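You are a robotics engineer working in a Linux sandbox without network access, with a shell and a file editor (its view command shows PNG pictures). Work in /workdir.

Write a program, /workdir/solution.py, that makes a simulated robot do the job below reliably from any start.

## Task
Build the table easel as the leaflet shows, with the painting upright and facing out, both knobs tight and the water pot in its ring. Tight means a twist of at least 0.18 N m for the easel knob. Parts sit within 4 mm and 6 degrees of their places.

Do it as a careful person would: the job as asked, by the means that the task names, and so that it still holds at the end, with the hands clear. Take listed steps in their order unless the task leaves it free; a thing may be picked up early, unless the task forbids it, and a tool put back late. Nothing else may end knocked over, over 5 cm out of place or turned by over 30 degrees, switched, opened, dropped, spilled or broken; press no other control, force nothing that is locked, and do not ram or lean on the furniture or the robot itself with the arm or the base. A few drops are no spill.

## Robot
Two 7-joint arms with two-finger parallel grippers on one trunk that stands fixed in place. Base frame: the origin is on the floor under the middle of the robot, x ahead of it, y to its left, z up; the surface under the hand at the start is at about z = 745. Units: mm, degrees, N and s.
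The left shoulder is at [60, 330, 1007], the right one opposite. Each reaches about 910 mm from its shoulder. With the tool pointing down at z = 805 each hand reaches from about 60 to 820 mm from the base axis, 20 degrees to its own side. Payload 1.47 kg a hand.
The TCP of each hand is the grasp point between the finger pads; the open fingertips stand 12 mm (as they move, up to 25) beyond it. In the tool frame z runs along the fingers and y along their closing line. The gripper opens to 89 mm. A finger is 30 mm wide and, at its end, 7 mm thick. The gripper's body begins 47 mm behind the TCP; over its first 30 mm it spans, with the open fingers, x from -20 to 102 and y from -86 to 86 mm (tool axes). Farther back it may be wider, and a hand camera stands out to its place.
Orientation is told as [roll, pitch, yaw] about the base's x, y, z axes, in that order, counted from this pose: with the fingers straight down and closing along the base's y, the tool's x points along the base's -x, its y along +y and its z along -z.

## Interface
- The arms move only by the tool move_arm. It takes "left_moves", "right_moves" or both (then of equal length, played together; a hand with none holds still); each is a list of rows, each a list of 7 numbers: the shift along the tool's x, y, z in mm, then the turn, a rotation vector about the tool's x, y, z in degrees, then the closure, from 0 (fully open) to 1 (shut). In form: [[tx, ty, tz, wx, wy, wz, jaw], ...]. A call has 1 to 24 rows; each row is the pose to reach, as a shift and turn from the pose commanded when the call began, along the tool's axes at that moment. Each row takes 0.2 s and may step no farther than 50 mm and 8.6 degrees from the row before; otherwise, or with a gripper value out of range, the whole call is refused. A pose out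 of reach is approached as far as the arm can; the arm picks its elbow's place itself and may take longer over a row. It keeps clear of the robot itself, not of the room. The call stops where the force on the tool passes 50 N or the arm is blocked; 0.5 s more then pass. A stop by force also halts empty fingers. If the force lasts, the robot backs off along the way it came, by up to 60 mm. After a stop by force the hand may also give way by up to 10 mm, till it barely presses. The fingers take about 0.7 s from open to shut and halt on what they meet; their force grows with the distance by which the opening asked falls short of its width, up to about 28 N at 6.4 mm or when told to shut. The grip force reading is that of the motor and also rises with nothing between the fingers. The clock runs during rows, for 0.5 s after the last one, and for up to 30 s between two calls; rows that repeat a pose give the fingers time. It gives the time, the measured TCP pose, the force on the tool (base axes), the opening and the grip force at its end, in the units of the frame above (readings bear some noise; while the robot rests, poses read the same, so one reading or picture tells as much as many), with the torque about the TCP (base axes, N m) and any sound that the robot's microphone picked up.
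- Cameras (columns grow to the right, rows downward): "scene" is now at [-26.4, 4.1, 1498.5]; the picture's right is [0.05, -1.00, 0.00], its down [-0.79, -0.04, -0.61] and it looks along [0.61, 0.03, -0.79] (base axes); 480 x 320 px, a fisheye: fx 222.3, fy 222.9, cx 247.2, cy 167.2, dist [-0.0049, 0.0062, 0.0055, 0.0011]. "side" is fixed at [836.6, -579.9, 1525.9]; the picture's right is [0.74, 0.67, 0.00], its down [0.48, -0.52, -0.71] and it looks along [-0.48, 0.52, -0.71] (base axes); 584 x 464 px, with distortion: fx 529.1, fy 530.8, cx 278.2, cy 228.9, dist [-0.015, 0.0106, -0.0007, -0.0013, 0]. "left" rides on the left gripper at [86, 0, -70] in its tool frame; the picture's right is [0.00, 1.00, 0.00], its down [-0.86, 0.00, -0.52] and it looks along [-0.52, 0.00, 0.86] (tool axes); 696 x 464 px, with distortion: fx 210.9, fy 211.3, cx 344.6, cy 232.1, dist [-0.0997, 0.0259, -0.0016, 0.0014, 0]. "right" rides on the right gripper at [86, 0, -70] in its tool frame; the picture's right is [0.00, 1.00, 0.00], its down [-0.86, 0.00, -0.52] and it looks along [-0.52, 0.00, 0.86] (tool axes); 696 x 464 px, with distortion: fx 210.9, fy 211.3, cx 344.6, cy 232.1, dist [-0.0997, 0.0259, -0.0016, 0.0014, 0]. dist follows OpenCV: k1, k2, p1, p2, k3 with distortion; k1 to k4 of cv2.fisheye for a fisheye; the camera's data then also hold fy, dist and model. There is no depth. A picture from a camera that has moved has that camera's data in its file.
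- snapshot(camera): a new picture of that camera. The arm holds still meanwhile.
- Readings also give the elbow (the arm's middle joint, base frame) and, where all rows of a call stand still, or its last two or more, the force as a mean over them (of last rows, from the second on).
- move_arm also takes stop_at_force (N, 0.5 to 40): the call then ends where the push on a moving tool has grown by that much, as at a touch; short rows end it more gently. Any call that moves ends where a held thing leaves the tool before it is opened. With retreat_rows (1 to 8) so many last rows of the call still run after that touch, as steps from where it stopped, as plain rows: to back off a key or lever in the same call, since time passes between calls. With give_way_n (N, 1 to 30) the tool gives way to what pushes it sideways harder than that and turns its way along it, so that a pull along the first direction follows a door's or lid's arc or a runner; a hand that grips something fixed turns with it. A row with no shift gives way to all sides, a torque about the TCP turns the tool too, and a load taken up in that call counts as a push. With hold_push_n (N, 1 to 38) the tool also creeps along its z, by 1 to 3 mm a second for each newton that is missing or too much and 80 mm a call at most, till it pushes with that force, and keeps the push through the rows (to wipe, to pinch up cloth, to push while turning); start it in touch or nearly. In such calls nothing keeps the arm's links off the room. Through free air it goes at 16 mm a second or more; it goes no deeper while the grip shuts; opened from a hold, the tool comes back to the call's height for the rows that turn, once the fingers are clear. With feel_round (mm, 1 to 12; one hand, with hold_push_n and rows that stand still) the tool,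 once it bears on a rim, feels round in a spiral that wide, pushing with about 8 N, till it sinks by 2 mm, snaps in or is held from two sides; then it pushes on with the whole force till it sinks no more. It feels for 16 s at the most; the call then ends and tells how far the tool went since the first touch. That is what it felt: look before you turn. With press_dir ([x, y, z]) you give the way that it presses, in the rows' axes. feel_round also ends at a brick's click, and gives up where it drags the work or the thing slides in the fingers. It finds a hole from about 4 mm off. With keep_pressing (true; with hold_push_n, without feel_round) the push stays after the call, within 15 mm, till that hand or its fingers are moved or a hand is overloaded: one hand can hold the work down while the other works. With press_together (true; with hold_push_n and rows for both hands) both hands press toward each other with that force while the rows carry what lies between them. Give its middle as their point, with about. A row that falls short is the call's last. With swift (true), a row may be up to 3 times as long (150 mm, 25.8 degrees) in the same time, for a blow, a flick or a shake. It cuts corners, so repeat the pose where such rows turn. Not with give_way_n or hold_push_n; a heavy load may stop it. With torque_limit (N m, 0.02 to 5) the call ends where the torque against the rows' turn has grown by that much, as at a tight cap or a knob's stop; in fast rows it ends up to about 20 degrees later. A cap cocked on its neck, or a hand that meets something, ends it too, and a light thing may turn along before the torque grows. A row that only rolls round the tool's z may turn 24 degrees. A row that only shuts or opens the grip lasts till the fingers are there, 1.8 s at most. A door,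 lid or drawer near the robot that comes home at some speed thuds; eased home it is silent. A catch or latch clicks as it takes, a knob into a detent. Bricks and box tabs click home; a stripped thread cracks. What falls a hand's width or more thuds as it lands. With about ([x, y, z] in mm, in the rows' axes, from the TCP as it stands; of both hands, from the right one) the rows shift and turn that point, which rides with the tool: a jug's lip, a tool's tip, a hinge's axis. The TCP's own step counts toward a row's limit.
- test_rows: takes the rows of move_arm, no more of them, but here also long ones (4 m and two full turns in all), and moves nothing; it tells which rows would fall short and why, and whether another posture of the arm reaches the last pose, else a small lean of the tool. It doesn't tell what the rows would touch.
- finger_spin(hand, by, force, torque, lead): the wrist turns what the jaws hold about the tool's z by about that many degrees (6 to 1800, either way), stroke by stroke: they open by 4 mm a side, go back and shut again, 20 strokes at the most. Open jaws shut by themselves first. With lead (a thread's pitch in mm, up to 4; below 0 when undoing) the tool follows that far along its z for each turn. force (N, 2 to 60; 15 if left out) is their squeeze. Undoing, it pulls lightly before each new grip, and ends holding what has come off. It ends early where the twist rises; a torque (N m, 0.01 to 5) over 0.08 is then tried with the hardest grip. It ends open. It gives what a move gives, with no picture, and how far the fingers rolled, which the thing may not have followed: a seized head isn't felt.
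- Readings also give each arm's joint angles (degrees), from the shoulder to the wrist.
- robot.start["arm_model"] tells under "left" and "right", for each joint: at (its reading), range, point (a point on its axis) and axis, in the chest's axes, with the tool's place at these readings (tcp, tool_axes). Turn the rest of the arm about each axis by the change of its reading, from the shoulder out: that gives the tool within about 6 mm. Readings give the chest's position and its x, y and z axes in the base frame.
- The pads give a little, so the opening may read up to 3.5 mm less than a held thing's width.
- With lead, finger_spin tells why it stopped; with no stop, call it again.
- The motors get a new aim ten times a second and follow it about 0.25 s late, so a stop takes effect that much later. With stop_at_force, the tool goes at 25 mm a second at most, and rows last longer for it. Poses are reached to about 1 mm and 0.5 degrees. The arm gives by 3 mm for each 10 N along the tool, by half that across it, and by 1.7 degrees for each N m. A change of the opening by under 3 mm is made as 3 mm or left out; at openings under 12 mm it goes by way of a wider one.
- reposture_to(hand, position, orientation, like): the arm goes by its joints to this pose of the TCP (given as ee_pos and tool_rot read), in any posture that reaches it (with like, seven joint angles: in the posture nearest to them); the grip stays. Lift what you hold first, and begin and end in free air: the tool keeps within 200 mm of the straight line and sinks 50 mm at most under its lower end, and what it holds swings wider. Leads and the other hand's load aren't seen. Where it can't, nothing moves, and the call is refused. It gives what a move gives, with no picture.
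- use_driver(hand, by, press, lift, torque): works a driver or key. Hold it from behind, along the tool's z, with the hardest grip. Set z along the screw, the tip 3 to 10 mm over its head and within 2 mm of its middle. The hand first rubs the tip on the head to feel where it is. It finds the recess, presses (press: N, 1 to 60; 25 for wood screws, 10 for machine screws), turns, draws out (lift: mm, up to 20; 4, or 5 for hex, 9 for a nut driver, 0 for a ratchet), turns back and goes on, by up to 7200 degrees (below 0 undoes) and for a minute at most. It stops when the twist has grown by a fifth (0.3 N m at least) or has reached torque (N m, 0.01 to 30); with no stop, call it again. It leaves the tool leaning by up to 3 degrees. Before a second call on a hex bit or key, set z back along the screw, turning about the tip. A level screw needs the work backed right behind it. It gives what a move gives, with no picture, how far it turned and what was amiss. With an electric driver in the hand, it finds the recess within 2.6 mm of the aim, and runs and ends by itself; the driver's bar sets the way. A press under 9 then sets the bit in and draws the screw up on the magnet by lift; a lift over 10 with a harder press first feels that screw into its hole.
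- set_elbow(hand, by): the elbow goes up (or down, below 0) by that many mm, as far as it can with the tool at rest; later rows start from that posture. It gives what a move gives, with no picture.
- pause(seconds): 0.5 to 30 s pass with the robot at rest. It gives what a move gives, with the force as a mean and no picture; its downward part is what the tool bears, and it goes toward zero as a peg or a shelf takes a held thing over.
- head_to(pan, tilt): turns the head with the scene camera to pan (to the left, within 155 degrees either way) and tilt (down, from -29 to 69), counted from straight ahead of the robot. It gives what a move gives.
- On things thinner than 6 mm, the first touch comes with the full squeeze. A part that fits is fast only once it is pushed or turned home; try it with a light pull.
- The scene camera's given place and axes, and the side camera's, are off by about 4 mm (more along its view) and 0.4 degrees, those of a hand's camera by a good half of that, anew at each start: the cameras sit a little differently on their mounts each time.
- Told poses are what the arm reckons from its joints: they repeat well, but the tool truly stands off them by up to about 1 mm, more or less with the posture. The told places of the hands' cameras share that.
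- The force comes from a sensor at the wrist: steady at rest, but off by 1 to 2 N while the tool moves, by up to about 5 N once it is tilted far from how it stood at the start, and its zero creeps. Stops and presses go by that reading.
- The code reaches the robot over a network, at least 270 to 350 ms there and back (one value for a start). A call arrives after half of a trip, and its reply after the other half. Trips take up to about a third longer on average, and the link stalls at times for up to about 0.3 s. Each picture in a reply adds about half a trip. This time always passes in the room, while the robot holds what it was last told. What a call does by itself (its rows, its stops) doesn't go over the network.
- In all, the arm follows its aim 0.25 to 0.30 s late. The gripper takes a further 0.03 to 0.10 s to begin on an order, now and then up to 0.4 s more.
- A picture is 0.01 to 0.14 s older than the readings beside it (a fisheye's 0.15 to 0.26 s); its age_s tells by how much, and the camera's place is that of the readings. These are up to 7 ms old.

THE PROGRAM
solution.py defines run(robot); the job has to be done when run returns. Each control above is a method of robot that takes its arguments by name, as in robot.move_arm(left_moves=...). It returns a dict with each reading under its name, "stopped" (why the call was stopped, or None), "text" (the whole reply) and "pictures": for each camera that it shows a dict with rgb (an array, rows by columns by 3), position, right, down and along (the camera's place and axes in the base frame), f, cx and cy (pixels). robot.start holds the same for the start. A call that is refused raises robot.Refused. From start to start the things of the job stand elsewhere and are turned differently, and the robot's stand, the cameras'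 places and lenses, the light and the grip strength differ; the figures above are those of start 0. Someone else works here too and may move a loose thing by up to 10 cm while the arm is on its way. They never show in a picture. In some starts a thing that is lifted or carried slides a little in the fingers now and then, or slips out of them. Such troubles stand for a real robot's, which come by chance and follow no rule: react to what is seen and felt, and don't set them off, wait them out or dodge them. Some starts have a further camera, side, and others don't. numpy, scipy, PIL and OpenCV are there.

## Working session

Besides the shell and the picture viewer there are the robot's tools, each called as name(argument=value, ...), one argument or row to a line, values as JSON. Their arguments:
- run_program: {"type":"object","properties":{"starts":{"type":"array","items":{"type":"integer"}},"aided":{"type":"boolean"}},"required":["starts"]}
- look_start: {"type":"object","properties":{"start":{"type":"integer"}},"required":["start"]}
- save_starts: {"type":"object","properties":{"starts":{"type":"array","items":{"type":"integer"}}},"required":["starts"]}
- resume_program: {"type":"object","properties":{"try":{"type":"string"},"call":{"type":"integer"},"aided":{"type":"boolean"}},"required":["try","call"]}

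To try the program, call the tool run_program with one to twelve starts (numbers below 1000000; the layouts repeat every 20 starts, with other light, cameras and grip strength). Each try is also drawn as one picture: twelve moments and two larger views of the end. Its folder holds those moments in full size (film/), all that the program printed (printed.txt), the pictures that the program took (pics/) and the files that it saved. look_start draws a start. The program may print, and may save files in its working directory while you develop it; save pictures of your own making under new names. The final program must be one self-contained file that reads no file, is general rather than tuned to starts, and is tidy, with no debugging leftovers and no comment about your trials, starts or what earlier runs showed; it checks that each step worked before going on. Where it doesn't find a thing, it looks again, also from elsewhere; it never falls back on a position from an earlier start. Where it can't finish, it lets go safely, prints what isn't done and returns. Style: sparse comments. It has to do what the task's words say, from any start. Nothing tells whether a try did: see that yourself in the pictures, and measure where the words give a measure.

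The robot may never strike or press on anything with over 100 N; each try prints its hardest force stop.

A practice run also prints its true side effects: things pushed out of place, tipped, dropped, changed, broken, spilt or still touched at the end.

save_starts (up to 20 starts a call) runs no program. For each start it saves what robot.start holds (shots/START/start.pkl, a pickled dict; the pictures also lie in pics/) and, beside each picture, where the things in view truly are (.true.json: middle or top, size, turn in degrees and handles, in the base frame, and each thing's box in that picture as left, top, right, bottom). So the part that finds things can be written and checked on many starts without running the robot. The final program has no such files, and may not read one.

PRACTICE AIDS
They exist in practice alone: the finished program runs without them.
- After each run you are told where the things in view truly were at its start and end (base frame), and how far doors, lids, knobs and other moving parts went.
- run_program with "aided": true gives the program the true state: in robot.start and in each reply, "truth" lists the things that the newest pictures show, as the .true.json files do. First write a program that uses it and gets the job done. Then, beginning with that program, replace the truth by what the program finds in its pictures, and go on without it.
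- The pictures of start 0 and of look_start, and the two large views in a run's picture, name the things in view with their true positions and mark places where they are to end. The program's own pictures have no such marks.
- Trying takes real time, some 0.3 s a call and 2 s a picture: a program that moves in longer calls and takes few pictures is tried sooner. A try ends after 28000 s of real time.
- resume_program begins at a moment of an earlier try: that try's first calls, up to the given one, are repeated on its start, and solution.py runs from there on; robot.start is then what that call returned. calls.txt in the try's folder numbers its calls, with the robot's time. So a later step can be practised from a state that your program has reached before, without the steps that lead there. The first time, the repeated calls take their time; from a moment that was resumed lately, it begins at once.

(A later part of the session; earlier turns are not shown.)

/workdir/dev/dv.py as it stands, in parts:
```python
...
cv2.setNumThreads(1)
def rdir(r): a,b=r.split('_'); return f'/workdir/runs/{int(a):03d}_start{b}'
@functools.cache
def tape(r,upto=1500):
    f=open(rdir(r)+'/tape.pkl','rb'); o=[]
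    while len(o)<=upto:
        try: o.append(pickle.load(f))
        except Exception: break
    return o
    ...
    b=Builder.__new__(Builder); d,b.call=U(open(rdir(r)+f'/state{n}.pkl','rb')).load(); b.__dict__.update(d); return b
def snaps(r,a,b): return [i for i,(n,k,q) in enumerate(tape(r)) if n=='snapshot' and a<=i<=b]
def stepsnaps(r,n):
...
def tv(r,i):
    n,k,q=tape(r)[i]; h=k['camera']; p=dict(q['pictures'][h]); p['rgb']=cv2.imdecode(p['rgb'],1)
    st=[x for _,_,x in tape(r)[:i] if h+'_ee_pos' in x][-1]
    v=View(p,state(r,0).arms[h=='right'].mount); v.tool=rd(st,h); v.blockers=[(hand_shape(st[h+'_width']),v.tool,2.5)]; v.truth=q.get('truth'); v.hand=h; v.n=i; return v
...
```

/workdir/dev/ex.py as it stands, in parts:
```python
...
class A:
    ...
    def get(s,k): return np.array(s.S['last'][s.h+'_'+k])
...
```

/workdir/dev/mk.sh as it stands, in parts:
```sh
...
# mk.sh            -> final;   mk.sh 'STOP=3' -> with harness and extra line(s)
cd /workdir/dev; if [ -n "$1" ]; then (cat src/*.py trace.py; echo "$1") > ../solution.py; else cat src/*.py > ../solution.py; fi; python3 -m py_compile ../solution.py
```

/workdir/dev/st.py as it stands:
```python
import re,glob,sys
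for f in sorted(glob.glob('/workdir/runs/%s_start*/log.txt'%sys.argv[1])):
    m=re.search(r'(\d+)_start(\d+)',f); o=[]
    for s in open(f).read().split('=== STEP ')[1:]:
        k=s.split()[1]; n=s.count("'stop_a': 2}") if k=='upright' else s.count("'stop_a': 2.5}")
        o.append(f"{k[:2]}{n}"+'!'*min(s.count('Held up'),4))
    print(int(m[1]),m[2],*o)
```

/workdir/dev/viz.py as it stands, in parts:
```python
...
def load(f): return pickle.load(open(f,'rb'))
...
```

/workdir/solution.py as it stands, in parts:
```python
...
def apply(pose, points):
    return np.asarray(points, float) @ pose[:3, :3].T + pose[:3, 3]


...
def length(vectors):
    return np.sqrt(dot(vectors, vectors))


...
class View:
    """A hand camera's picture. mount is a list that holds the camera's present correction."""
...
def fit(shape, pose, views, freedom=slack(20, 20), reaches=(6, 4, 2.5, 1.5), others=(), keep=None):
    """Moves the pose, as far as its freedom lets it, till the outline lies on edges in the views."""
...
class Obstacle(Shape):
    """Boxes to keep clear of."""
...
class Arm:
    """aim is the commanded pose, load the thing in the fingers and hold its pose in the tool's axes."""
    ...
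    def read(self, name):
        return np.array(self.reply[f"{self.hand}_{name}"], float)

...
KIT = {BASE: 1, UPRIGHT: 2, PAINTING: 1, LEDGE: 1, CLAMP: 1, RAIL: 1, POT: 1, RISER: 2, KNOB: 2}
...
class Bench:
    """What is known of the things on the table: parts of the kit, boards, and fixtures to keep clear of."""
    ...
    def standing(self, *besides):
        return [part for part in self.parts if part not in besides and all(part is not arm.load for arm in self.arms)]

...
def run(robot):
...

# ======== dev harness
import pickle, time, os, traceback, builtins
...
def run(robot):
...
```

run_program(
  starts=[61,65,66,72,73,74,75,78],
  aided=true,
)

```text
start 61: the program ran to its end; ended at 1075 s after 570 calls; force stops 0; side effects: none; picture: runs/022_start61/film.png
truly, at the start (base frame, mm): easel base middle [447.0, -33.0, 759.0], turned -98.0 degrees; easel upright middle [508.0, 286.0, 872.0], turned -91.0 degrees; riser block middle [493.0, 381.0, 756.0], turned -97.0 degrees; easel upright middle [507.0, 216.0, 872.0], turned -91.0 degrees; riser block middle [319.0, 151.0, 764.0], turned 123.0 degrees; canvas ledge middle [398.0, 332.0, 765.0], turned -82.0 degrees; flower painting middle [492.0, -262.0, 813.0], turned -91.0 degrees; clamp bar middle [402.0, -261.0, 773.0], turned -91.0 degrees; head rail middle [272.0, 220.0, 766.0], turned -91.0 degrees; blue water pot middle [322.0, -217.0, 771.0], turned 143.0 degrees; easel knob middle [272.0, -421.0, 757.0], turned 152.0 degrees; easel knob middle [331.0, -416.0, 757.0], turned -159.0 degrees; easel parts board middle [392.0, 218.0, 761.0], turned -91.0 degrees; easel fittings board middle [382.0, -261.0, 758.0], turned -91.0 degrees; easel leaflet middle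 [752.0, 45.0, 878.0], turned -94.0 degrees
truly, at the end (base frame, mm): easel base middle [447.0, -33.0, 759.0], turned -98.0 degrees; easel upright middle [469.0, 19.0, 870.0], turned -99.0 degrees; riser block middle [469.0, 20.0, 784.0], turned -98.0 degrees; easel upright middle [454.0, -89.0, 870.0], turned -99.0 degrees; riser block middle [453.0, -89.0, 784.0], turned 82.0 degrees; canvas ledge middle [451.0, -33.0, 807.0], turned -98.0 degrees; flower painting middle [439.0, -32.0, 867.0], turned -98.0 degrees; clamp bar middle [449.0, -34.0, 937.0], turned -98.0 degrees; head rail middle [462.0, -35.0, 972.0], turned -98.0 degrees; blue water pot middle [386.0, -24.0, 769.0], turned -60.0 degrees; easel knob middle [470.0, 18.0, 990.0], turned -32.0 degrees; easel knob middle [455.0, -90.0, 989.0], turned -84.0 degrees; yellow t-shirt middle [555.0, -586.0, 773.0], its own corners (two of the hem, then the upper outer ends) [[492.0, -568.0, 747.0], [521.0, -655.0, 747.0], [551.0, -682.0, 746.0], [511.0, -504.0, 746.0]], the middle of its top edge [655.0, -607.0, 747.0], 20% lying open; easel fittings board middle [382.0, -261.0, 758.0], turned -91.0 degrees
56 the upright slipped out of the fingers.
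392 the knob is no longer where it was.
567 The easel is built.
steps 11

start 65: the program ran to its end; ended at 1084 s after 571 calls; force stops 0; side effects: none; picture: runs/022_start65/film.png
truly, at the start (base frame, mm): easel base middle [526.0, -74.0, 759.0], turned -96.0 degrees; easel upright middle [625.0, 240.0, 872.0], turned -90.0 degrees; riser block middle [599.0, 302.0, 761.0], turned -80.0 degrees; easel upright middle [625.0, 170.0, 872.0], turned -90.0 degrees; riser block middle [555.0, 150.0, 764.0], turned -90.0 degrees; canvas ledge middle [472.0, 170.0, 765.0], turned -90.0 degrees; flower painting middle [629.0, -306.0, 813.0], turned -90.0 degrees; clamp bar middle [539.0, -306.0, 773.0], turned -90.0 degrees; head rail middle [390.0, 170.0, 766.0], turned -90.0 degrees; blue water pot middle [475.0, -261.0, 771.0], turned 101.0 degrees; easel knob middle [336.0, -373.0, 757.0], turned 178.0 degrees; easel knob middle [560.0, -456.0, 757.0], turned -173.0 degrees; easel fittings board middle [519.0, -306.0, 758.0], turned -90.0 degrees; easel parts board middle [510.0, 170.0, 761.0], turned -90.0 degrees
truly, at the end (base frame, mm): easel base middle [526.0, -74.0, 759.0], turned -96.0 degrees; easel upright middle [547.0, -21.0, 870.0], turned -96.0 degrees; riser block middle [546.0, -21.0, 784.0], turned 84.0 degrees; easel upright middle [536.0, -130.0, 870.0], turned -6.0 degrees; riser block middle [534.0, -130.0, 784.0], turned -6.0 degrees; canvas ledge middle [530.0, -74.0, 807.0], turned -96.0 degrees; flower painting middle [517.0, -72.0, 867.0], turned -96.0 degrees; clamp bar middle [529.0, -74.0, 937.0], turned -96.0 degrees; head rail middle [543.0, -76.0, 972.0], turned 84.0 degrees; blue water pot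 middle [465.0, -68.0, 769.0], turned -10.0 degrees; easel knob middle [537.0, -131.0, 989.0], turned -59.0 degrees; easel knob middle [549.0, -21.0, 989.0], turned 12.0 degrees
568 The easel is built.
steps 11

start 66: the program ran to its end; ended at 1164 s after 633 calls; force stops 0; side effects: none; picture: runs/022_start66/film.png
truly, at the start (base frame, mm): easel base middle [464.0, 4.0, 759.0], turned -88.0 degrees; easel upright middle [567.0, 297.0, 872.0], turned -93.0 degrees; riser block middle [550.0, 355.0, 762.0], turned 85.0 degrees; easel upright middle [564.0, 227.0, 872.0], turned -93.0 degrees; riser block middle [541.0, 154.0, 764.0], turned 118.0 degrees; canvas ledge middle [411.0, 235.0, 765.0], turned -93.0 degrees; flower painting middle [570.0, -260.0, 813.0], turned -90.0 degrees; clamp bar middle [471.0, -291.0, 773.0], turned -89.0 degrees; head rail middle [329.0, 239.0, 766.0], turned -93.0 degrees; blue water pot middle [370.0, -228.0, 771.0], turned 105.0 degrees; easel knob middle [297.0, -283.0, 759.0], turned -88.0 degrees; easel knob middle [445.0, -402.0, 757.0], turned -77.0 degrees; easel parts board middle [449.0, 233.0, 761.0], turned -93.0 degrees; easel fittings board middle [460.0, -260.0, 758.0], turned -90.0 degrees
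truly, at the end (base frame, mm): easel base middle [464.0, 4.0, 759.0], turned -88.0 degrees; easel upright middle [480.0, -50.0, 870.0], turned 91.0 degrees; riser block middle [480.0, -51.0, 784.0], turned -89.0 degrees; easel upright middle [477.0, 59.0, 870.0], turned -89.0 degrees; riser block middle [476.0, 59.0, 784.0], turned 92.0 degrees; canvas ledge middle [468.0, 4.0, 807.0], turned -88.0 degrees; flower painting middle [455.0, 7.0, 867.0], turned -89.0 degrees; clamp bar middle [465.0, 4.0, 937.0], turned -88.0 degrees; head rail middle [478.0, 4.0, 972.0], turned -87.0 degrees; blue water pot middle [404.0, 2.0, 769.0], turned -116.0 degrees; easel knob middle [480.0, -50.0, 989.0], turned -85.0 degrees; easel knob middle [477.0, 59.0, 989.0], turned 93.0 degrees
116 the riser slipped out of the fingers.
298 the clamp bar does not go in.
326 the clamp bar does not go in.
631 The easel is built.
steps 11

start 72: the program ran to its end; ended at 1037 s after 520 calls; force stops 0; side effects: none; picture: runs/022_start72/film.png
truly, at the start (base frame, mm): easel base middle [509.0, 68.0, 759.0], turned -78.0 degrees; easel upright middle [625.0, 390.0, 872.0], turned -90.0 degrees; riser block middle [560.0, 470.0, 756.0], turned -8.0 degrees; easel upright middle [625.0, 320.0, 872.0], turned -90.0 degrees; riser block middle [617.0, 243.0, 764.0], turned 1.0 degrees; canvas ledge middle [472.0, 320.0, 765.0], turned -90.0 degrees; flower painting middle [620.0, -160.0, 813.0], turned -90.0 degrees; clamp bar middle [528.0, -287.0, 766.0], turned -65.0 degrees; head rail middle [390.0, 320.0, 766.0], turned -90.0 degrees; blue water pot middle [539.0, -155.0, 771.0], turned 107.0 degrees; easel knob middle [370.0, -234.0, 765.0],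 turned 177.0 degrees; easel knob middle [425.0, -240.0, 765.0], turned -90.0 degrees; easel fittings board middle [510.0, -160.0, 758.0], turned -90.0 degrees; easel parts board middle [510.0, 320.0, 761.0], turned -90.0 degrees
truly, at the end (base frame, mm): easel base middle [509.0, 68.0, 759.0], turned -78.0 degrees; easel upright middle [512.0, 124.0, 870.0], turned -170.0 degrees; riser block middle [511.0, 124.0, 784.0], turned -78.0 degrees; easel upright middle [534.0, 17.0, 870.0], turned 100.0 degrees; riser block middle [534.0, 16.0, 784.0], turned 11.0 degrees; canvas ledge middle [513.0, 68.0, 807.0], turned -78.0 degrees; flower painting middle [499.0, 66.0, 867.0], turned -78.0 degrees; clamp bar middle [509.0, 68.0, 937.0], turned -78.0 degrees; head rail middle [522.0, 70.0, 972.0], turned -78.0 degrees; blue water pot middle [449.0, 56.0, 769.0], turned 128.0 degrees; easel knob middle [512.0, 124.0, 989.0], turned -154.0 degrees; easel knob middle [534.0, 17.0, 989.0], turned 10.0 degrees
276 the knob has moved.
517 The easel is built.
steps 11

start 73: the program ran to its end; ended at 962 s after 493 calls; force stops 0; side effects: none; picture: runs/022_start73/film.png
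truly, at the start (base frame, mm): easel base middle [494.0, 87.0, 759.0], turned -102.0 degrees; easel upright middle [545.0, 449.0, 872.0], turned -79.0 degrees; riser block middle [367.0, 480.0, 761.0], turned -150.0 degrees; easel upright middle [558.0, 381.0, 872.0], turned -79.0 degrees; riser block middle [518.0, 313.0, 764.0], turned 63.0 degrees; canvas ledge middle [408.0, 350.0, 765.0], turned -79.0 degrees; flower painting middle [560.0, -166.0, 813.0], turned -89.0 degrees; clamp bar middle [440.0, -256.0, 770.0], turned -127.0 degrees; head rail middle [328.0, 334.0, 766.0], turned -79.0 degrees; blue water pot middle [364.0, -101.0, 771.0], turned -89.0 degrees; easel knob middle [640.0, -187.0, 757.0], turned 43.0 degrees; easel knob middle [331.0, -258.0, 765.0], turned -75.0 degrees; easel parts board middle [446.0, 358.0, 761.0], turned -79.0 degrees; easel fittings board middle [450.0, -169.0, 758.0], turned -89.0 degrees; easel leaflet middle [780.0, 165.0, 878.0], turned -101.0 degrees
truly, at the end (base frame, mm): easel base middle [495.0, 87.0, 759.0], turned -102.0 degrees; easel upright middle [520.0, 138.0, 870.0], turned 78.0 degrees; riser block middle [519.0, 138.0, 784.0], turned -102.0 degrees; easel upright middle [498.0, 31.0, 870.0], turned -102.0 degrees; riser block middle [497.0, 30.0, 784.0], turned -11.0 degrees; canvas ledge middle [499.0, 87.0, 807.0], turned -102.0 degrees; flower painting middle [486.0, 91.0, 867.0], turned -102.0 degrees; clamp bar middle [496.0, 87.0, 937.0], turned -102.0 degrees; head rail middle [509.0, 85.0, 972.0], turned -101.0 degrees; blue water pot middle [435.0, 99.0, 769.0], turned 117.0 degrees; easel knob middle [498.0, 31.0, 989.0], turned -154.0 degrees; easel knob middle [520.0, 138.0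, 989.0], turned 162.0 degrees; easel parts board middle [446.0, 358.0, 761.0], turned -79.0 degrees
491 The easel is built.
steps 11

start 74: the program ran to its end; ended at 2209 s after 996 calls; force stops 0; side effects: ea knob1 on the floor; picture: runs/022_start74/film.png
truly, at the start (base frame, mm): easel base middle [411.0, 32.0, 759.0], turned -101.0 degrees; easel upright middle [575.0, 340.0, 872.0], turned -90.0 degrees; riser block middle [514.0, 417.0, 756.0], turned 102.0 degrees; easel upright middle [575.0, 270.0, 872.0], turned -90.0 degrees; riser block middle [552.0, 222.0, 764.0], turned -98.0 degrees; canvas ledge middle [439.0, 271.0, 765.0], turned -94.0 degrees; flower painting middle [570.0, -210.0, 813.0], turned -90.0 degrees; clamp bar middle [481.0, -210.0, 773.0], turned -90.0 degrees; head rail middle [340.0, 270.0, 766.0], turned -90.0 degrees; blue water pot middle [327.0, -161.0, 771.0], turned -146.0 degrees; easel knob middle [458.0, -359.0, 757.0], turned -96.0 degrees; easel knob middle [290.0, -245.0, 757.0], turned -41.0 degrees; easel parts board middle [460.0, 270.0, 761.0], turned -90.0 degrees; easel fittings board middle [460.0, -210.0, 758.0], turned -90.0 degrees
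truly, at the end (base frame, mm): easel base middle [411.0, 32.0, 759.0], turned -101.0 degrees; easel upright middle [436.0, 83.0, 870.0], turned 78.0 degrees; riser block middle [435.0, 83.0, 784.0], turned 79.0 degrees; easel upright middle [414.0, -25.0, 870.0], turned 77.0 degrees; riser block middle [413.0, -25.0, 784.0], turned -102.0 degrees; canvas ledge middle [415.0, 31.0, 807.0], turned -102.0 degrees; flower painting middle [404.0, 34.0, 867.0], turned -102.0 degrees; clamp bar middle [412.0, 32.0, 937.0], turned -102.0 degrees; head rail middle [425.0, 28.0, 972.0], turned 78.0 degrees; blue water pot middle [327.0, -161.0, 771.0], turned -146.0 degrees; easel knob middle [413.0, -25.0, 989.0], turned -127.0 degrees; easel knob middle [-136.0, -811.0, 14.0], turned 168.0 degrees; easel parts board middle [460.0, 270.0, 761.0], turned -90.0 degrees
166 the ledge slipped out of the fingers.
182 the ledge slipped out of the fingers.
311 the head rail does not go in.
339 the head rail does not go in.
395 the knob slipped out of the fingers.
402 the knob is no longer where it was.
426 the knob is no longer where it was.
451 the knob is no longer where it was.
471 the knob is no longer where it was.
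502 the knob is no longer where it was.
636 the knob is no longer where it was.
672 the knob is no longer where it was.
696 the knob is no longer where it was.
721 the knob is no longer where it was.
746 the knob is no longer where it was.
776 the knob is no longer where it was.
802 the knob is no longer where it was.
829 the knob is no longer where it was.
863 the knob is no longer where it was.
902 the knob is no longer where it was.
936 the knob is no longer where it was.
969 the knob is no longer where it was.
995 the knob is no longer where it was.
GUARD
steps 10

start 75: the program ran to its end; ended at 974 s after 512 calls; force stops 0; side effects: none; picture: runs/022_start75/film.png
truly, at the start (base frame, mm): easel base middle [492.0, -13.0, 759.0], turned 73.0 degrees; easel upright middle [578.0, 308.0, 872.0], turned -96.0 degrees; riser block middle [487.0, 342.0, 764.0], turned -176.0 degrees; easel upright middle [571.0, 239.0, 872.0], turned -96.0 degrees; riser block middle [532.0, 165.0, 764.0], turned 28.0 degrees; canvas ledge middle [418.0, 254.0, 765.0], turned -96.0 degrees; flower painting middle [570.0, -260.0, 813.0], turned -90.0 degrees; clamp bar middle [481.0, -260.0, 773.0], turned -90.0 degrees; head rail middle [337.0, 263.0, 766.0], turned -96.0 degrees; blue water pot middle [333.0, -197.0, 771.0], turned -36.0 degrees; easel knob middle [375.0, -423.0, 757.0], turned -113.0 degrees; easel knob middle [460.0, -404.0, 757.0], turned 60.0 degrees; easel fittings board middle [460.0, -260.0, 758.0], turned -90.0 degrees; easel parts board middle [456.0, 251.0, 761.0], turned -96.0 degrees
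truly, at the end (base frame, mm): easel base middle [492.0, -14.0, 759.0], turned 73.0 degrees; easel upright middle [494.0, 42.0, 870.0], turned 71.0 degrees; riser block middle [495.0, 43.0, 784.0], turned 72.0 degrees; easel upright middle [462.0, -62.0, 870.0], turned 72.0 degrees; riser block middle [462.0, -62.0, 784.0], turned -16.0 degrees; canvas ledge middle [488.0, -13.0, 807.0], turned 73.0 degrees; flower painting middle [500.0, -15.0, 867.0], turned 73.0 degrees; clamp bar middle [491.0, -14.0, 937.0], turned 73.0 degrees; head rail middle [477.0, -10.0, 972.0], turned -107.0 degrees; blue water pot middle [551.0, -33.0, 769.0], turned -61.0 degrees; easel knob middle [494.0, 42.0, 990.0], turned -56.0 degrees; easel knob middle [462.0, -62.0, 989.0], turned 83.0 degrees
510 The easel is built.
steps 11

start 78: the program ran to its end; ended at 1150 s after 619 calls; force stops 0; side effects: none; picture: runs/022_start78/film.png
truly, at the start (base frame, mm): easel base middle [423.0, 39.0, 759.0], turned -87.0 degrees; easel upright middle [495.0, 362.0, 872.0], turned -83.0 degrees; riser block middle [417.0, 395.0, 764.0], turned -6.0 degrees; easel upright middle [503.0, 292.0, 872.0], turned -83.0 degrees; riser block middle [519.0, 222.0, 764.0], turned 176.0 degrees; canvas ledge middle [351.0, 274.0, 765.0], turned -83.0 degrees; flower painting middle [522.0, -255.0, 813.0], turned -99.0 degrees; clamp bar middle [434.0, -241.0, 773.0], turned -99.0 degrees; head rail middle [270.0, 265.0, 766.0], turned -83.0 degrees; blue water pot middle [377.0, -168.0, 771.0], turned -75.0 degrees; easel knob middle [263.0, -244.0, 765.0], turned 68.0 degrees; easel knob middle [256.0, -302.0, 765.0], turned 41.0 degrees; easel fittings board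 middle [413.0, -238.0, 758.0], turned -99.0 degrees; easel parts board middle [389.0, 279.0, 761.0], turned -83.0 degrees; yellow t-shirt middle [555.0, -536.0, 773.0], its own corners (two of the hem, then the upper outer ends) [[492.0, -518.0, 747.0], [521.0, -605.0, 747.0], [551.0, -632.0, 746.0], [511.0, -454.0, 746.0]], the middle of its top edge [655.0, -557.0, 747.0], 20% lying open
truly, at the end (base frame, mm): easel base middle [423.0, 39.0, 759.0], turned -87.0 degrees; easel upright middle [435.0, 95.0, 870.0], turned -88.0 degrees; riser block middle [434.0, 95.0, 784.0], turned 2.0 degrees; easel upright middle [441.0, -15.0, 870.0], turned 93.0 degrees; riser block middle [440.0, -15.0, 784.0], turned -177.0 degrees; canvas ledge middle [427.0, 40.0, 807.0], turned -87.0 degrees; flower painting middle [415.0, 39.0, 867.0], turned -87.0 degrees; clamp bar middle [425.0, 39.0, 937.0], turned -87.0 degrees; head rail middle [439.0, 39.0, 972.0], turned -86.0 degrees; blue water pot middle [362.0, 36.0, 769.0], turned 143.0 degrees; easel knob middle [442.0, -15.0, 989.0], turned -128.0 degrees; easel knob middle [436.0, 95.0, 989.0], turned 148.0 degrees; yellow t-shirt middle [555.0, -536.0, 773.0], its own corners (two of the hem, then the upper outer ends) [[492.0, -518.0, 747.0], [521.0, -605.0, 747.0], [551.0, -632.0, 746.0], [511.0, -454.0, 746.0]], the middle of its top edge [655.0, -557.0, 747.0], 20% lying open; easel parts board middle [389.0, 279.0, 761.0], turned -83.0 degrees
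276 the knob slipped out of the fingers.
444 the knob does not go in.
475 the knob does not go in.
616 The easel is built.
steps 11
```

```bash
cd /workdir; python3 dev/st.py 022; ./lg 22_61 51 56; echo; ./lg 22_66 109 116; echo; ./lg 22_74 160 166; ./lg 22_74 176 182; echo; ./lg 22_74 386 395; echo; ./lg 22_78 269 276; echo; ./lg 16_27 348 355; echo; ./lg 20_52 140 146
```

```text
22 61 up1! up1 ri1 ri1 le1 pa1 cl1 he1 kn4 kn4! wa1
22 65 up1 up1 ri1 ri1 le1 pa1 cl1 he1 kn4 kn3 wa1
22 66 up1 up1 ri3! ri1 le1 pa1 cl17!! he1 kn2 kn2 wa1
22 72 up1 up1 ri1 ri1 le1 pa2 cl1 he1 kn3! kn2 wa1
22 73 up1 up1 ri1 ri1 le1 pa1 cl1 he1 kn2 kn2 wa1
22 74 up1 up1 ri1 ri1 le2!! pa1 cl1 he20!! kn2!!!! kn0!!!!
22 75 up1 up1 ri1 ri1 le1 pa1 cl1 he1 kn2 kn2 wa1
22 78 up1 up1 ri1 ri1 le1 pa1 cl1 he1 kn3! kn21!! wa1
52 l 1 [507.8 216.1 1013.2] [0 0 89.4] w 41.4 
53 l 11 {5} [508.5 216.4 958.2] [0 0 89.4] w 41.4 
54 l 1 [508.3 216.4 958.1] [0 0 89.4] w 15.2 
56 l 7 [507.9 216.4 1038.6] [-0.1 0 89.4] w 0 stopped in row 7 (left hand): the held thing left the tool; the commanded pose is now the measured one
56 !! Held up: the upright slipped out of the fingers.
56 PLAN 0 left g0 [0 -0.1 0 89.4] True

110 l 1 [539.8 153 837.6] [-0.6 0.8 -151.4] w 52.4 
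111 l 12 {5} [540.5 154 782.3] [-0.6 0.7 -151.4] w 52.4 
112 l 1 [540.5 154.2 782.1] [-0.9 0.3 -151.4] w 32 
114 l 4 [539.7 154.4 827.3] [-0.9 0.3 -151.4] w 32 
115 HELD 0.70/0.53 TRUE d[-0.4 -0.3 -0] y119 t0
116 l 24 [538.1 150.7 1039.8] [-0.6 0.6 -153.5] w 0 stopped in row 8 (left hand): the held thing left the tool; the commanded pose is now the measured one
116 !! Held up: the riser slipped out of the fingers.
116 PLAN 4.2 left g0 [0.8 -0.3 0 -153.5] True

160 l 1 [439 270.5 834] [0.1 -0.2 86.2] w 75.9 
161 l 11 {5} [439.1 271.1 779.1] [0.1 -0.2 86.2] w 75.9 
162 l 1 [439 271.2 779.2] [0 -0.2 86.2] w 55.9 
164 l 7 [439.2 271.2 852.1] [0.1 -0.2 86.2] w 13.5 stopped in row 7 (left hand): the held thing left the tool; the commanded pose is now the measured one
165 HELD 0.05/0.71 TRUE d[15.2 0.4 73.6] y-94 t0
166 l 24 {2.5} [439.1 271.2 801.5] [0.2 -0.1 86.1] w 0 TOUCH
166 !! Held up: the ledge slipped out of the fingers.
166 PLAN 3.1 left g0 [0.1 0.2 0 86.1] True
176 l 1 [425.2 271.5 833.6] [0.1 0.1 86.1] w 76.4 
177 l 12 {5} [425 271.7 779.2] [0 0.1 86.1] w 76.4 
178 l 1 [424.8 271.6 778.9] [-0.1 -0.3 86] w 55.9 
180 l 7 [424.7 271.3 851.7] [-0.1 -0.3 86] w 55.9 
181 HELD 0.73/0.65 TRUE d[-0.2 0.7 0.3] y-94 t0
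182 l 12 [396.1 174.4 1036.9] [0 -0.3 82.2] w 0 stopped in row 10 (left hand): the held thing left the tool; the commanded pose is now the measured one
182 !! Held up: the ledge slipped out of the fingers.
182 PLAN 4.8 left g1.2 [0.3 0 0 82.2] True

386 LOCATE [0.2 0.4 0.8] knob [290 -244.4 758.2] y121.7 t0 m0.84 TRUE d[0 0.6 1.2] y-41 t0
386 PLAN 1.1 left g0 [0 0 0 -178.3] True
387 l 4 [288.7 -244.4 842.1] [0.1 -0.1 -178.2] w 48.1 
389 l 1 [289.6 -244.3 832.5] [0.1 -0.1 -178.2] w 48.1 
390 l 12 {5} [289 -244.2 777.2] [0.1 -0.1 -178.2] w 48.1 
391 l 1 [288.9 -244.2 777.3] [0.1 -0.1 -178.2] w 27.6 
393 l 4 [290 -244.5 820.5] [0.1 -0.1 -178.2] w 27.6 
394 HELD 0.45/0.26 TRUE d[-0.1 -0.5 0.7] y-41 t0
395 l 23 [288.9 -243.8 1019.7] [0.1 0 -178.2] w 0 stopped in row 7 (left hand): the held thing left the tool; the commanded pose is now the measured one
395 !! Held up: the knob slipped out of the fingers.
395 PLAN 1 left g0 [-0.1 0 0 31.8] True

270 l 1 [263 -243.6 839.1] [-0.1 -0.1 -147.5] w 47.6 
271 l 12 {5} [262.7 -243.6 783.8] [-0.1 -0.1 -147.5] w 47.6 
272 l 1 [262.8 -243.5 783.4] [-0.2 -0.1 -147.5] w 27.5 
274 l 4 [263.4 -243.3 827.6] [-0.2 -0.2 -147.5] w 27.5 
275 HELD 0.47/0.45 TRUE d[-0.2 0.4 -0.3] y68 t0
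276 l 24 [262.6 -243.1 995.7] [-0.2 -0.2 -147.5] w 0 stopped in row 6 (left hand): the held thing left the tool; the commanded pose is now the measured one
276 !! Held up: the knob slipped out of the fingers.
276 PLAN 1 left g0 [0.1 0.3 0 -147.5] True

348 r 6 [493.1 -422.8 839.9] [0 -0.2 156] w 48.7 
350 r 1 [493 -423.3 830] [0.1 -0.2 155.9] w 48.7 
351 r 12 {5} [493 -422.6 774.3] [0.1 -0.2 155.9] w 48.7 
352 r 1 [493.1 -422.5 774.6] [0.1 -0.2 155.9] w 27.6 
353 HELD 0.55/0.55 TRUE d[-0.2 0.6 -0.3] y52 t0
354 r 4 [492.5 -422.7 819.7] [0.1 -0.2 155.9] w 27.6 
355 r 16 [491.2 -226.5 913.9] [-0.1 0.2 139.5] w 0 stopped in row 7 (right hand): the held thing left the tool; the commanded pose is now the measured one
355 !! Held up: the knob slipped out of the fingers.
355 PLAN 0.3 right g0 [-0.1 -0.2 0 139.5] True

141 l 1 [616.5 240.3 837.5] [-0.6 -0.1 90.1] w 51.7 
142 l 12 {5} [616.6 239.8 782.3] [-0.6 -0.1 90.1] w 51.7 
143 l 1 [616.4 240.1 782.4] [-0.6 -0.1 90.1] w 32 
145 l 4 [617.1 240 827.9] [-0.6 -0.1 90.1] w 32 
146 l 8 [616.5 240.3 950.7] [-0.7 -0.1 90.1] w 0 stopped in row 5 (left hand): the held thing left the tool; the commanded pose is now the measured one
146 !! Held up: the riser slipped out of the fingers.
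146 PLAN 4.2 left g0 [0.1 -0.7 0 90.1] True
```

```bash
cd /workdir; for s in 61 65 66 72 73 74 75 78; do awk -v f=$s '/=== STEP/{on=($0~/painting/)} on&&/ACCEPT|BASE|SLID/{print f,$0}' runs/022_start$s/log.txt; done | sed -E 's/ +/ /g; s/ [0-9]+s\]/]/'; ./lg 22_66 252 300 M;  ./lg 22_74 268 313 M; ./lg 22_78 402 446 M
```

```text
61 [206] HELD SLID [ -2.5 -0.1 -12.4][0. 1.2 0.1] 0.69/0.73 TRUE d[-0.2 0.9 -6.4] y-98.0 t0
61 [208] BASE True [-1.3 -1.1 -0. ][-0. -0. -0.4] 0.81 153 TRUE d[0.1 0.9 0.7] y-98.0 t0
61 [219] BASE True [ 0.6 -0.2 -0.1][ 0. 0. -0.] 0.79 270 TRUE d[-0.2 0.3 0.7] y-98.0 t0
61 [219] ACCEPT? [0.5 1.1 0.2] t0.5 merits 0.60 0.60 TRUE d[-0.1 -0.2 0.3] y-98.0 t0
65 [195] BASE True [-0.3 -0.6 -0. ][-0. 0. 0.2] 0.78 141 TRUE d[-1. 0.1 0.4] y-96.0 t0
65 [206] BASE True [-0.3 0.5 -0.1][0. 0. 0.] 0.77 282 TRUE d[-0.4 0.2 0.3] y-96.0 t0
65 [206] ACCEPT? [ 0.4 0.3 -0.1] t0.7 merits 0.60 0.61 TRUE d[-0.1 -0.4 -0.3] y-96.0 t0
66 [247] BASE True [ 0. -1.3 -0.1][-0. 0. -0.1] 0.79 137 TRUE d[-0.9 1.1 0.5] y-88.0 t0
66 [258] BASE True [ 0. 0.1 -0.1][0. 0. 0.] 0.76 272 TRUE d[-0.7 1.1 0.4] y-88.0 t0
66 [258] ACCEPT? [-0.6 0.4 -0.8] t0.4 merits 0.63 0.63 TRUE d[-0.3 -0.6 -0.8] y-88.0 t0
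72 [200] BASE True [ 0.8 -1.2 -0.1][-0. 0. 0.] 0.72 180 TRUE d[-1.5 0. 0.2] y-78.0 t0
72 [214] BASE True [-0.4 0.5 -0. ][-0. -0. -0.2] 0.78 277 TRUE d[-1.1 0.5 0.1] y-78.0 t0
72 [214] ACCEPT? [ 0.6 0.9 -0.5] t0.4 merits 0.61 0.62 TRUE d[ 0.2 0.5 -0.8] y-78.0 t0
73 [193] BASE True [-0.3 -0.5 -0.1][-0. 0. 0.2] 0.76 194 TRUE d[-0.5 0.9 0.7] y-102.0 t0
73 [204] BASE True [-0.3 0.9 -0.1][0. 0. 0.] 0.78 270 TRUE d[0.4 1. 0.6] y-102.0 t0
73 [204] ACCEPT? [-0.3 0.3 -1. ] t0.6 merits 0.67 0.67 TRUE d[-0. -1.2 -0.9] y-102.0 t0
74 [230] BASE True [ 2.1 0.1 -0.1][-0. 0. -0.2] 0.71 145 TRUE d[-0.3 -1.2 1.4] y-101.0 t0
74 [241] BASE True [-0.6 -0.4 -0.1][ 0. -0. 0.3] 0.73 269 TRUE d[-0.5 -0.6 1.3] y-101.0 t0
74 [241] ACCEPT? [ 0.8 0.9 -0.9] t0.5 merits 0.54 0.54 TRUE d[-0.6 -2. -0.1] y-101.0 t0
75 [200] BASE True [ 1.9 0.1 -0.1][-0. -0. -0.1] 0.77 201 TRUE d[-0.6 1. 1.3] y73.0 t0
75 [211] BASE True [ 0.3 0.9 -0.1][ 0. -0. 0.] 0.77 275 TRUE d[-1.4 1.5 1.2] y73.0 t0
75 [211] ACCEPT? [-0.1 -0.2 -0.6] t0.9 merits 0.58 0.58 TRUE d[-1.6 1. 0.2] y73.0 t0
78 [197] HELD SLID [-0.4 -0.2 -9.7][ 0. 0.2 -0.2] 0.74/0.75 TRUE d[ 0.2 0.4 -1.7] y-87.0 t0
78 [197] BASE True [-0.2 0.3 -0. ][-0. -0. 0.1] 0.80 142 TRUE d[0.7 0.6 0.1] y-87.0 t0
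78 [208] BASE True [ 0.1 -0.1 -0. ][ 0. 0. -0.] 0.78 275 TRUE d[0.6 0.5 0.1] y-87.0 t0
78 [208] ACCEPT? [-0.3 1. 0.3] t0.4 merits 0.62 0.62 TRUE d[ 0.6 -0.6 -0.1] y-87.0 t0
252 r 9 {2.5} [455.2 6 917.3] [0 0 -88.1] w 12.8 
253 r 11 {4.0} [455.6 6.1 917] [0.1 0 -88.1] w 12.8 TOUCH
254 r 1 [455.6 6.1 917] [0.1 0 -88.1] w 24.8 
255 r 4 [455.5 5.9 976.6] [0.1 0.1 -88.1] w 24.8 
257 r 4 [345.7 2 976.1] [0.1 0 -88.2] w 88.8 
258 BASE True [0 0.1 -0.1][0 0 0] 0.76 272 TRUE d[-0.7 1.1 0.4] y-88 t0
258 ACCEPT? [-0.6 0.4 -0.8] t0.4 merits 0.63 0.63 TRUE d[-0.3 -0.6 -0.8] y-88 t0
258 DONE painting [455.3 4.8 867] y-88.2 t0 m0.51 TRUE d[-0.7 -1.2 -0] y-88 t0
258 === STEP 6 clamp bar [0 14 173] cpu 45
258 PLAN 0 right g0 [0 0.3 0 -89.5] True
259 r 10 [521 -290.1 936.7] [0 0.3 -89.3] w 88.8 
261 r 4 [420.8 -321.1 936.8] [0.1 0.2 -89.4] w 88.8 
262 LOCATE [0.3 0.3 0.1] clamp bar [470.9 -290.4 772.6] y-89.5 t0.6 m0.80 TRUE d[-0.1 0.6 -0.4] y-89 t0
262 PLAN 0 right g0 [0.2 0.6 0 -89.5] True
263 r 4 [485.8 -290.1 864.8] [-0.4 0.2 -89.5] w 45.6 
265 r 1 [485.2 -289.8 854] [-0.8 -0.2 -89.6] w 45.6 
266 r 11 {5} [484.7 -289.9 799.8] [-0.8 -0.2 -89.6] w 45.6 
267 r 1 [484.2 -290 799.5] [-0.8 -0.2 -89.6] w 26 
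269 r 6 [484.7 -289.9 867.2] [-0.8 -0.3 -89.5] w 26 
270 HELD 0.34/0.35 TRUE d[0.8 -80.6 -0.8] y-89 t0
271 r 14 [533.7 -32.3 1055.5] [0 0 -88.2] w 26 
272 HELD 0.33/0.35 TRUE d[3.2 -81.1 -0.7] y-88 t1
273 r 4 [424 -35.3 1055.5] [0.1 0 -88.2] w 26 
274 HELD 0.33/0.35 TRUE d[2.6 -81.1 0.3] y-88 t1
275 r 2 [478 6.2 1056] [0.1 0 -88.2] w 26 
276 HELD 0.34/0.35 TRUE d[2.6 -80.6 -0.2] y-88 t1
276 BASE True [-0.1 -0.2 -0][0 0 -0.2] 0.44 176 TRUE d[-0.9 1.3 0.4] y-88 t0
276 STUDS [-51.8 9.9] [57.1 14.2] 0.26 79 0.55 28
277 r 2 [475.2 3.6 1038.5] [0.1 -0.2 -86.5] w 26 
278 r 9 {2.5} [475.5 3.7 1025.7] [0.2 0.1 -86.4] w 26 TOUCH
279 r 1 [475.3 3.5 1030.3] [-0.3 0 -86.4] w 26 
280 r 2 [479.1 0.8 1031.8] [-0.3 0 -86.4] w 26 
281 r 6 {2.5} [479.8 2.3 1025.5] [-0.1 0.2 -86.4] w 26 TOUCH
282 r 1 [479.3 2.1 1030] [-0.1 0.1 -86.4] w 26 
283 r 2 [472.2 5 1032.1] [-0.1 0.1 -86.4] w 26 
284 r 6 {2.5} [472.4 5.4 1025.4] [-0.1 0.2 -86.4] w 26 TOUCH
285 r 1 [472.1 5.2 1030] [-0.1 0.1 -86.4] w 26 
286 r 2 [475.5 -0.7 1031.6] [-0.1 0.1 -86.4] w 26 
287 r 6 {2.5} [476 -0.9 1025.3] [-0.1 0.1 -86.4] w 26 TOUCH
288 r 1 [475.9 -1 1030.5] [-0.1 0.1 -86.4] w 26 
289 r 2 [474.9 7.6 1031.8] [-0.1 0.1 -86.4] w 26 
290 r 6 {2.5} [475.2 7.6 1025.7] [-0.1 0.2 -86.4] w 26 TOUCH
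291 r 1 [474.9 7.4 1030.1] [-0.1 0.1 -86.4] w 26 
292 r 2 [479.5 4.9 1031.7] [-0.1 0.1 -86.4] w 26 
293 r 6 {2.5} [479 6.2 1025.6] [0 0.3 -86.4] w 26 TOUCH
294 r 1 [478.7 5.8 1030] [-0.1 0.1 -86.4] w 26 
295 r 2 [472.4 0.8 1031.3] [-0.1 0.1 -86.4] w 26 
296 r 6 {2.5} [472.3 1.3 1025.5] [0 0.2 -86.4] w 26 TOUCH
297 r 1 [472.3 1 1030.4] [-0.1 0.1 -86.4] w 26 
298 r 2 [472.1 0.8 1055.5] [-0.1 0.1 -86.3] w 26 
298 !! Held up: the clamp bar does not go in.
299 r 2 [534.1 -32.2 1056.4] [-0.1 0.1 -88.6] w 26 
300 HELD 0.34/0.35 TRUE d[1.6 -80.9 0.2] y-88 t0
268 BASE True [-0.6 0.2 -0][0 0 -0] 0.76 181 TRUE d[-0.3 -0.7 1.2] y-101 t0
268 ACCEPT? [0.2 -0.2 0.4] t2 merits 0.80 0.81 TRUE d[-0.1 -1 0.1] y-101 t3
268 DONE clamp bar [411.2 31.2 936.7] y-101.6 t0 m0.80 TRUE d[0.2 -0.8 -0.3] y-101 t3
268 === STEP 7 head rail [0 14 222] cpu 53
268 PLAN 1.1 right g0 [0.4 2.2 0 -90.5] True
269 r 8 [391.2 270.7 933.1] [0.1 -0.1 -90.4] w 88.9 
271 r 4 [289.6 240.6 930] [-0.3 0.2 -90.5] w 88.9 
272 LOCATE [-0.9 -1.7 -0.7] head rail [339.6 269.1 765.6] y89.6 t9.7 m0.65 TRUE d[-0.4 -0.9 -0.4] y-90 t0
272 PLAN 2.2 left g0.5 [12 9.4 0 88.5] True
273 r 24 [247 -529.8 1061.5] [-0.2 0.2 180] w 88.9 
274 r set_ 0 {'hand': 'right', 'by': 300} [247.5 -528.8 1061.8] [0.1 0.1 180] w 88.9 
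275 l 16 [353.2 253.6 847.8] [9.9 -11.6 87.5] w 43.9 
277 l 1 [347.8 253.4 839.5] [6.5 -12.9 87.9] w 43.9 
278 l 11 {5} [341.4 266.4 785.7] [6.6 -12.8 87.9] w 43.9 
279 l 1 [341.3 266.4 785.7] [6.5 -12.8 87.9] w 23.9 
281 l 6 [341.4 266.9 851.3] [6.5 -12.8 87.9] w 23.9 
282 HELD 0.57/0.58 TRUE d[0.2 -0.8 -1.3] y-90 t8
283 l 24 [425.4 82.1 1045] [1.5 -4.4 -162] w 23.9 
284 l 10 [471.2 -19.4 1044.4] [0.1 -11.9 -101.6] w 23.9 
285 HELD SLID [4.4 0.1 -4][0 -0.1 -0.2] 0.83/0.58 TRUE d[-0.9 -2.7 -2.5] y78 t1
286 l 4 [363.6 2.7 1044.4] [-0.1 -11.8 -101.5] w 23.9 
287 HELD 0.81/0.58 TRUE d[-0.6 -2.5 -2.5] y79 t1
288 l 2 [425.5 34.6 1041.5] [0 -11.9 -101.6] w 23.9 
289 HELD 0.80/0.58 TRUE d[-0.6 -2.7 -1.4] y79 t1
289 BASE True [-1.4 0 -0][0 0 0.3] 0.74 301 TRUE d[-0.1 0.7 1.2] y-101 t0
289 STUDS [-54.5 14] [55.1 13.5] 0.56 113 0.66 65
290 l 2 [425.5 35.8 1028.4] [0 -11.8 -101.5] w 23.9 
291 l 10 {2.5} [426 35.4 1015.6] [0 -11.9 -101.5] w 23.9 TOUCH
292 l 1 [426.2 35.4 1020.8] [0 -11.8 -101.5] w 23.9 
293 l 2 [427.2 34.3 1022.1] [0 -11.8 -101.6] w 23.9 
294 l 6 {2.5} [427.2 34.4 1015.3] [0 -11.9 -101.5] w 23.9 TOUCH
295 l 1 [426.9 34.9 1020.6] [0 -11.8 -101.5] w 23.9 
296 l 2 [424.6 36.6 1021.9] [0 -11.8 -101.5] w 23.9 
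297 l 6 {2.5} [424.6 36.7 1015.4] [0 -11.9 -101.5] w 23.9 TOUCH
298 l 1 [424.5 36.8 1020.9] [0 -11.8 -101.5] w 23.9 
299 l 2 [425.8 34.3 1021.9] [0 -11.8 -101.6] w 23.9 
300 l 6 {2.5} [425.8 34.3 1015.6] [0 -11.9 -101.5] w 23.9 TOUCH
301 l 1 [425.7 34.1 1020.7] [0 -11.8 -101.5] w 23.9 
302 l 2 [426.3 37.5 1021] [0 -11.8 -101.5] w 23.9 
303 l 6 {2.5} [426.4 37.3 1015.4] [0 -11.9 -101.5] w 23.9 TOUCH
304 l 1 [426.2 37.4 1020.7] [0 -11.8 -101.5] w 23.9 
305 l 2 [427.1 35.8 1021] [0 -11.8 -101.6] w 23.9 
306 l 6 {2.5} [427.4 36.3 1015.4] [0 -11.9 -101.5] w 23.9 TOUCH
307 l 1 [427.2 36.5 1020.6] [0 -11.8 -101.5] w 23.9 
308 l 2 [424 35.5 1021.6] [0 -11.8 -101.6] w 23.9 
309 l 6 {2.5} [424.1 35.7 1015.2] [0 -11.9 -101.5] w 23.9 TOUCH
310 l 1 [424.3 35.7 1020.6] [0 -11.8 -101.5] w 23.9 
311 l 2 [424.9 35.7 1040.7] [0 -11.8 -101.5] w 23.9 
311 !! Held up: the head rail does not go in.
312 l 2 [472.9 -12.9 1048.4] [-0.1 -11.8 -101] w 23.9 
313 HELD 0.78/0.58 TRUE d[-1.2 -3.1 -2.5] y79 t0
403 l 4 [283.6 -202.7 929.5] [-0.2 -0.1 -165.6] w 88.7 
404 LOCATE [-1.7 -0.4 -0.4] knob [255.6 -302.5 764.6] y-130.6 t9.5 m0.84 TRUE d[-0.4 -0.5 -0.4] y41 t0
404 PLAN 1.1 left g0 [-5.2 7.9 0 -145.8] True
405 l 4 [267.7 -294.7 846.7] [-0.1 -9.5 -145.8] w 48.4 
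407 l 1 [266.6 -295.1 837.5] [0.1 -10.2 -145.8] w 48.4 
408 l 11 {5} [259 -301.3 782.8] [0.1 -10.2 -145.8] w 48.4 
409 l 1 [258.8 -301.1 782.5] [0 -10.2 -145.8] w 27.5 
411 l 4 [257.8 -301.1 827] [0 -10.2 -145.8] w 27.5 
412 HELD SLID [2.6 0 -2.1][0 3.6 0] 0.59/0.43 TRUE d[-4.1 -3.2 -2.1] y41 t0
413 l 24 [360.6 -1.2 1045.7] [1.5 -0.3 106.2] w 27.5 
414 l 9 [414.5 157.4 1045.7] [-0.1 -3.7 48.6] w 27.5 
415 HELD 0.83/0.43 TRUE d[2.8 3.1 -2.1] y-125 t6
416 l 4 [497.1 84.2 1044.7] [0 -3.7 48.7] w 27.5 
417 HELD 0.81/0.43 TRUE d[3.3 3 -3.1] y-125 t6
418 l 2 [429.7 91 1043.1] [0.1 -3.6 48.6] w 27.5 
419 HELD 0.79/0.43 TRUE d[2.9 3.8 -1.7] y-125 t7
419 BASE True [-0.1 0.4 -0][0 0 -0] 0.79 329 TRUE d[0 0.2 0.1] y-87 t0
419 STUDS [-55 16.7] [54 14] 0.56 32 0.14 4
420 l 3 [433.4 36.2 1021.5] [0.1 -3.6 48.6] w 27.5 
421 l 16 {2.5} [434.1 36.1 1007.6] [0.1 -3.6 48.6] w 27.5 TOUCH
422 l 1 [433.8 36.6 1032] [0.2 -3.6 48.6] w 27.5 
423 l 3 [433 91.6 1028.7] [0.1 -3.6 48.6] w 27.5 
424 l 8 {2.5} [433.3 91.2 1019.6] [0.1 -3.6 48.6] w 27.5 TOUCH
425 l 1 [433.2 91.3 1024.8] [0.1 -3.6 48.6] w 27.5 
426 l 2 [433 92.8 1022.6] [0.1 -3.6 48.6] w 27.5 
427 l 5 {2.5} [432.3 92.3 1019.4] [0.1 -3.6 48.6] w 27.5 TOUCH
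428 l 1 [432.3 92.4 1024.6] [0.1 -3.6 48.6] w 27.5 
429 l 2 [433 89.3 1022.3] [0.1 -3.6 48.5] w 27.5 
430 l 5 {2.5} [433.4 89.5 1019.7] [0.1 -3.6 48.6] w 27.5 TOUCH
431 l 1 [433.1 89.7 1024.5] [0.1 -3.6 48.6] w 27.5 
432 l 2 [434.1 92.6 1022.8] [0.1 -3.6 48.6] w 27.5 
433 l 5 {2.5} [435 92 1019.5] [0.1 -3.6 48.6] w 27.5 TOUCH
434 l 1 [434.1 92.4 1024] [0.1 -3.6 48.6] w 27.5 
435 l 2 [432.6 89.8 1021.8] [0.2 -3.6 48.6] w 27.5 
436 l 5 {2.5} [432.5 90 1019.6] [0.1 -3.6 48.6] w 27.5 TOUCH
437 l 1 [432.2 89.8 1025] [0.1 -3.6 48.6] w 27.5 
438 l 2 [431.5 91.7 1023] [0.1 -3.6 48.6] w 27.5 
439 l 5 {2.5} [431.9 91.5 1019.6] [0.1 -3.6 48.6] w 27.5 TOUCH
440 l 1 [431.8 91.6 1025] [0.1 -3.6 48.6] w 27.5 
441 l 2 [434.2 91.4 1022.5] [0.1 -3.6 48.6] w 27.5 
442 l 5 {2.5} [435 91 1019.5] [0.1 -3.6 48.6] w 27.5 TOUCH
443 l 1 [434.6 91.1 1024.2] [0.1 -3.6 48.6] w 27.5 
444 l 2 [434.6 91 1043.3] [0.1 -3.6 48.6] w 27.5 
444 !! Held up: the knob does not go in.
445 l 2 [414.9 157.8 1042.7] [0.1 -3.6 48.6] w 27.5 
446 HELD 0.86/0.43 TRUE d[3.1 3.6 -1.4] y-125 t6
```

```bash
cd /workdir/dev
cat > rp.py <<'E'
import sys,pickle,cv2,warnings,os; warnings.simplefilter('ignore')
r=sys.argv[1]; a,b=r.split('_'); d=f'/workdir/runs/{int(a):03d}_start{b}'
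exec(open(d+'/solution.py').read().split('# ======== dev harness')[0])
f=open(d+'/tape.pkl','rb'); N=[-1]; TRUTH=[None]
def nxt():
    n,k,q=pickle.load(f); N[0]+=1
    for p in q['pictures'].values(): p['png']=p['rgb']; p['rgb']=cv2.imdecode(p['rgb'],1)
    if n=='snapshot': TRUTH[0]=q.get('truth')
    return n,q
class R:
    class Refused(Exception): pass
    start=nxt()[1]
    def __getattr__(s,name):
        def call(**k):
            n,q=nxt(); assert n==name,(n,name,N); return q
        return call
_vi=View.__init__
def vi(s,p,m): _vi(s,p,m); s.pic={k:v for k,v in p.items() if k!='rgb'}; s.truth=TRUTH[0]; s.n=N[0]
View.__init__=vi
def sh(k): return k.name if isinstance(k,Kind) else k.hull
def pv(v): return dict(pic=v.pic,mount=v.mount[0],blockers=[(sh(k),p,m) for k,p,m in v.blockers],truth=v.truth,n=v.n)
OUT=[]
_look=Arm.look; LAST=[0]
def look(s,*a):
    h,sg=s.hold,s.sighting; v=_look(s,*a); LAST[0]=v
    if s.load: OUT.append(dict(t='held',r=r,kind=s.load.kind.name,view=pv(v),tool=s.pose,hold=h,after=s.hold,first=s.first,sighting=sg,width=s.read('width')))
    return v
Arm.look=look
_take=Arm.take
def take(s,t,h,o):
    _take(s,t,h,o); s.first=h; OUT.append(dict(t='take',r=r,kind=t.kind.name,view=pv(LAST[0]),tool=s.pose,hold=h,first=h,sighting=s.sighting,width=s.read('width'),others=[(sh(k),p) for k,p in o]))
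Arm.take=take
_loc=Bench.locate
def loc(s,arm,t,yaw):
    p,fl=t.pose,t.fallen; vs=_loc(s,arm,t,yaw); OUT.append(dict(t='loc',r=r,kind=t.kind.name,views=[pv(v) for v in vs],before=p,pose=t.pose,merit=t.merit,fallen=fl,others=[(sh(x.kind),x.pose) for x in s.standing(t)])); return vs
Bench.locate=loc
_ts=Bench.take_stock; C=[0]
def ts(*a,**k):
    C[0]+=1; assert C[0]<6; return _ts(*a,**k)
Bench.take_stock=ts
print=lambda *a:0
try: run(R())
except (EOFError,AssertionError) as e: sys.stderr.write(repr(e))
pickle.dump(OUT,open(f'/tmp/rp_{r}.pkl','wb')); sys.stderr.write(f'{r} {N} {len(OUT)}\n')
E
cat >> dv.py <<'E'
KN={k.name:k for k in KIT}
def unsh(k): return KN[k] if isinstance(k,str) else Obstacle(k)
def unv(d,blockers=True):
    v=View({**d['pic'],'rgb':cv2.imdecode(d['pic']['png'],1)},[d['mount']]); v.truth=d['truth']; v.n=d['n']
    if blockers: v.blockers=[(unsh(k),p,m) for k,p,m in d['blockers']]
    return v
def samples(pat='*'): return [s for f in sorted(glob.glob(f'/tmp/rp_{pat}.pkl')) for s in pickle.load(open(f,'rb'))]
TN={'base':'base','upright':'upright','riser':'block','ledge':'ledge','painting':'painting','clamp bar':'bar','head rail':'rail','knob':'knob','water pot':'pot'}
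def tru(v,kind,pose):
    c=[u for u in v.truth if u['name'].endswith(TN[kind.name])]
    return min(c,key=lambda u:length(apply(pose,kind.middle)-u['centre'])) if c else None
E
time (for s in 61 65 66 72 73 74 75 78; do echo 22_$s; done | xargs -P2 -n1 timeout 280 python3 rp.py)
```

```text
22_65 [571] 66
22_61 [570] 72
22_66 [633] 82
22_72 [520] 64
22_73 [493] 62
22_75 [512] 62
AssertionError()22_74 [470] 64
22_78 [619] 76

real	4m4.048s
user	7m32.125s
sys	0m2.363s
```

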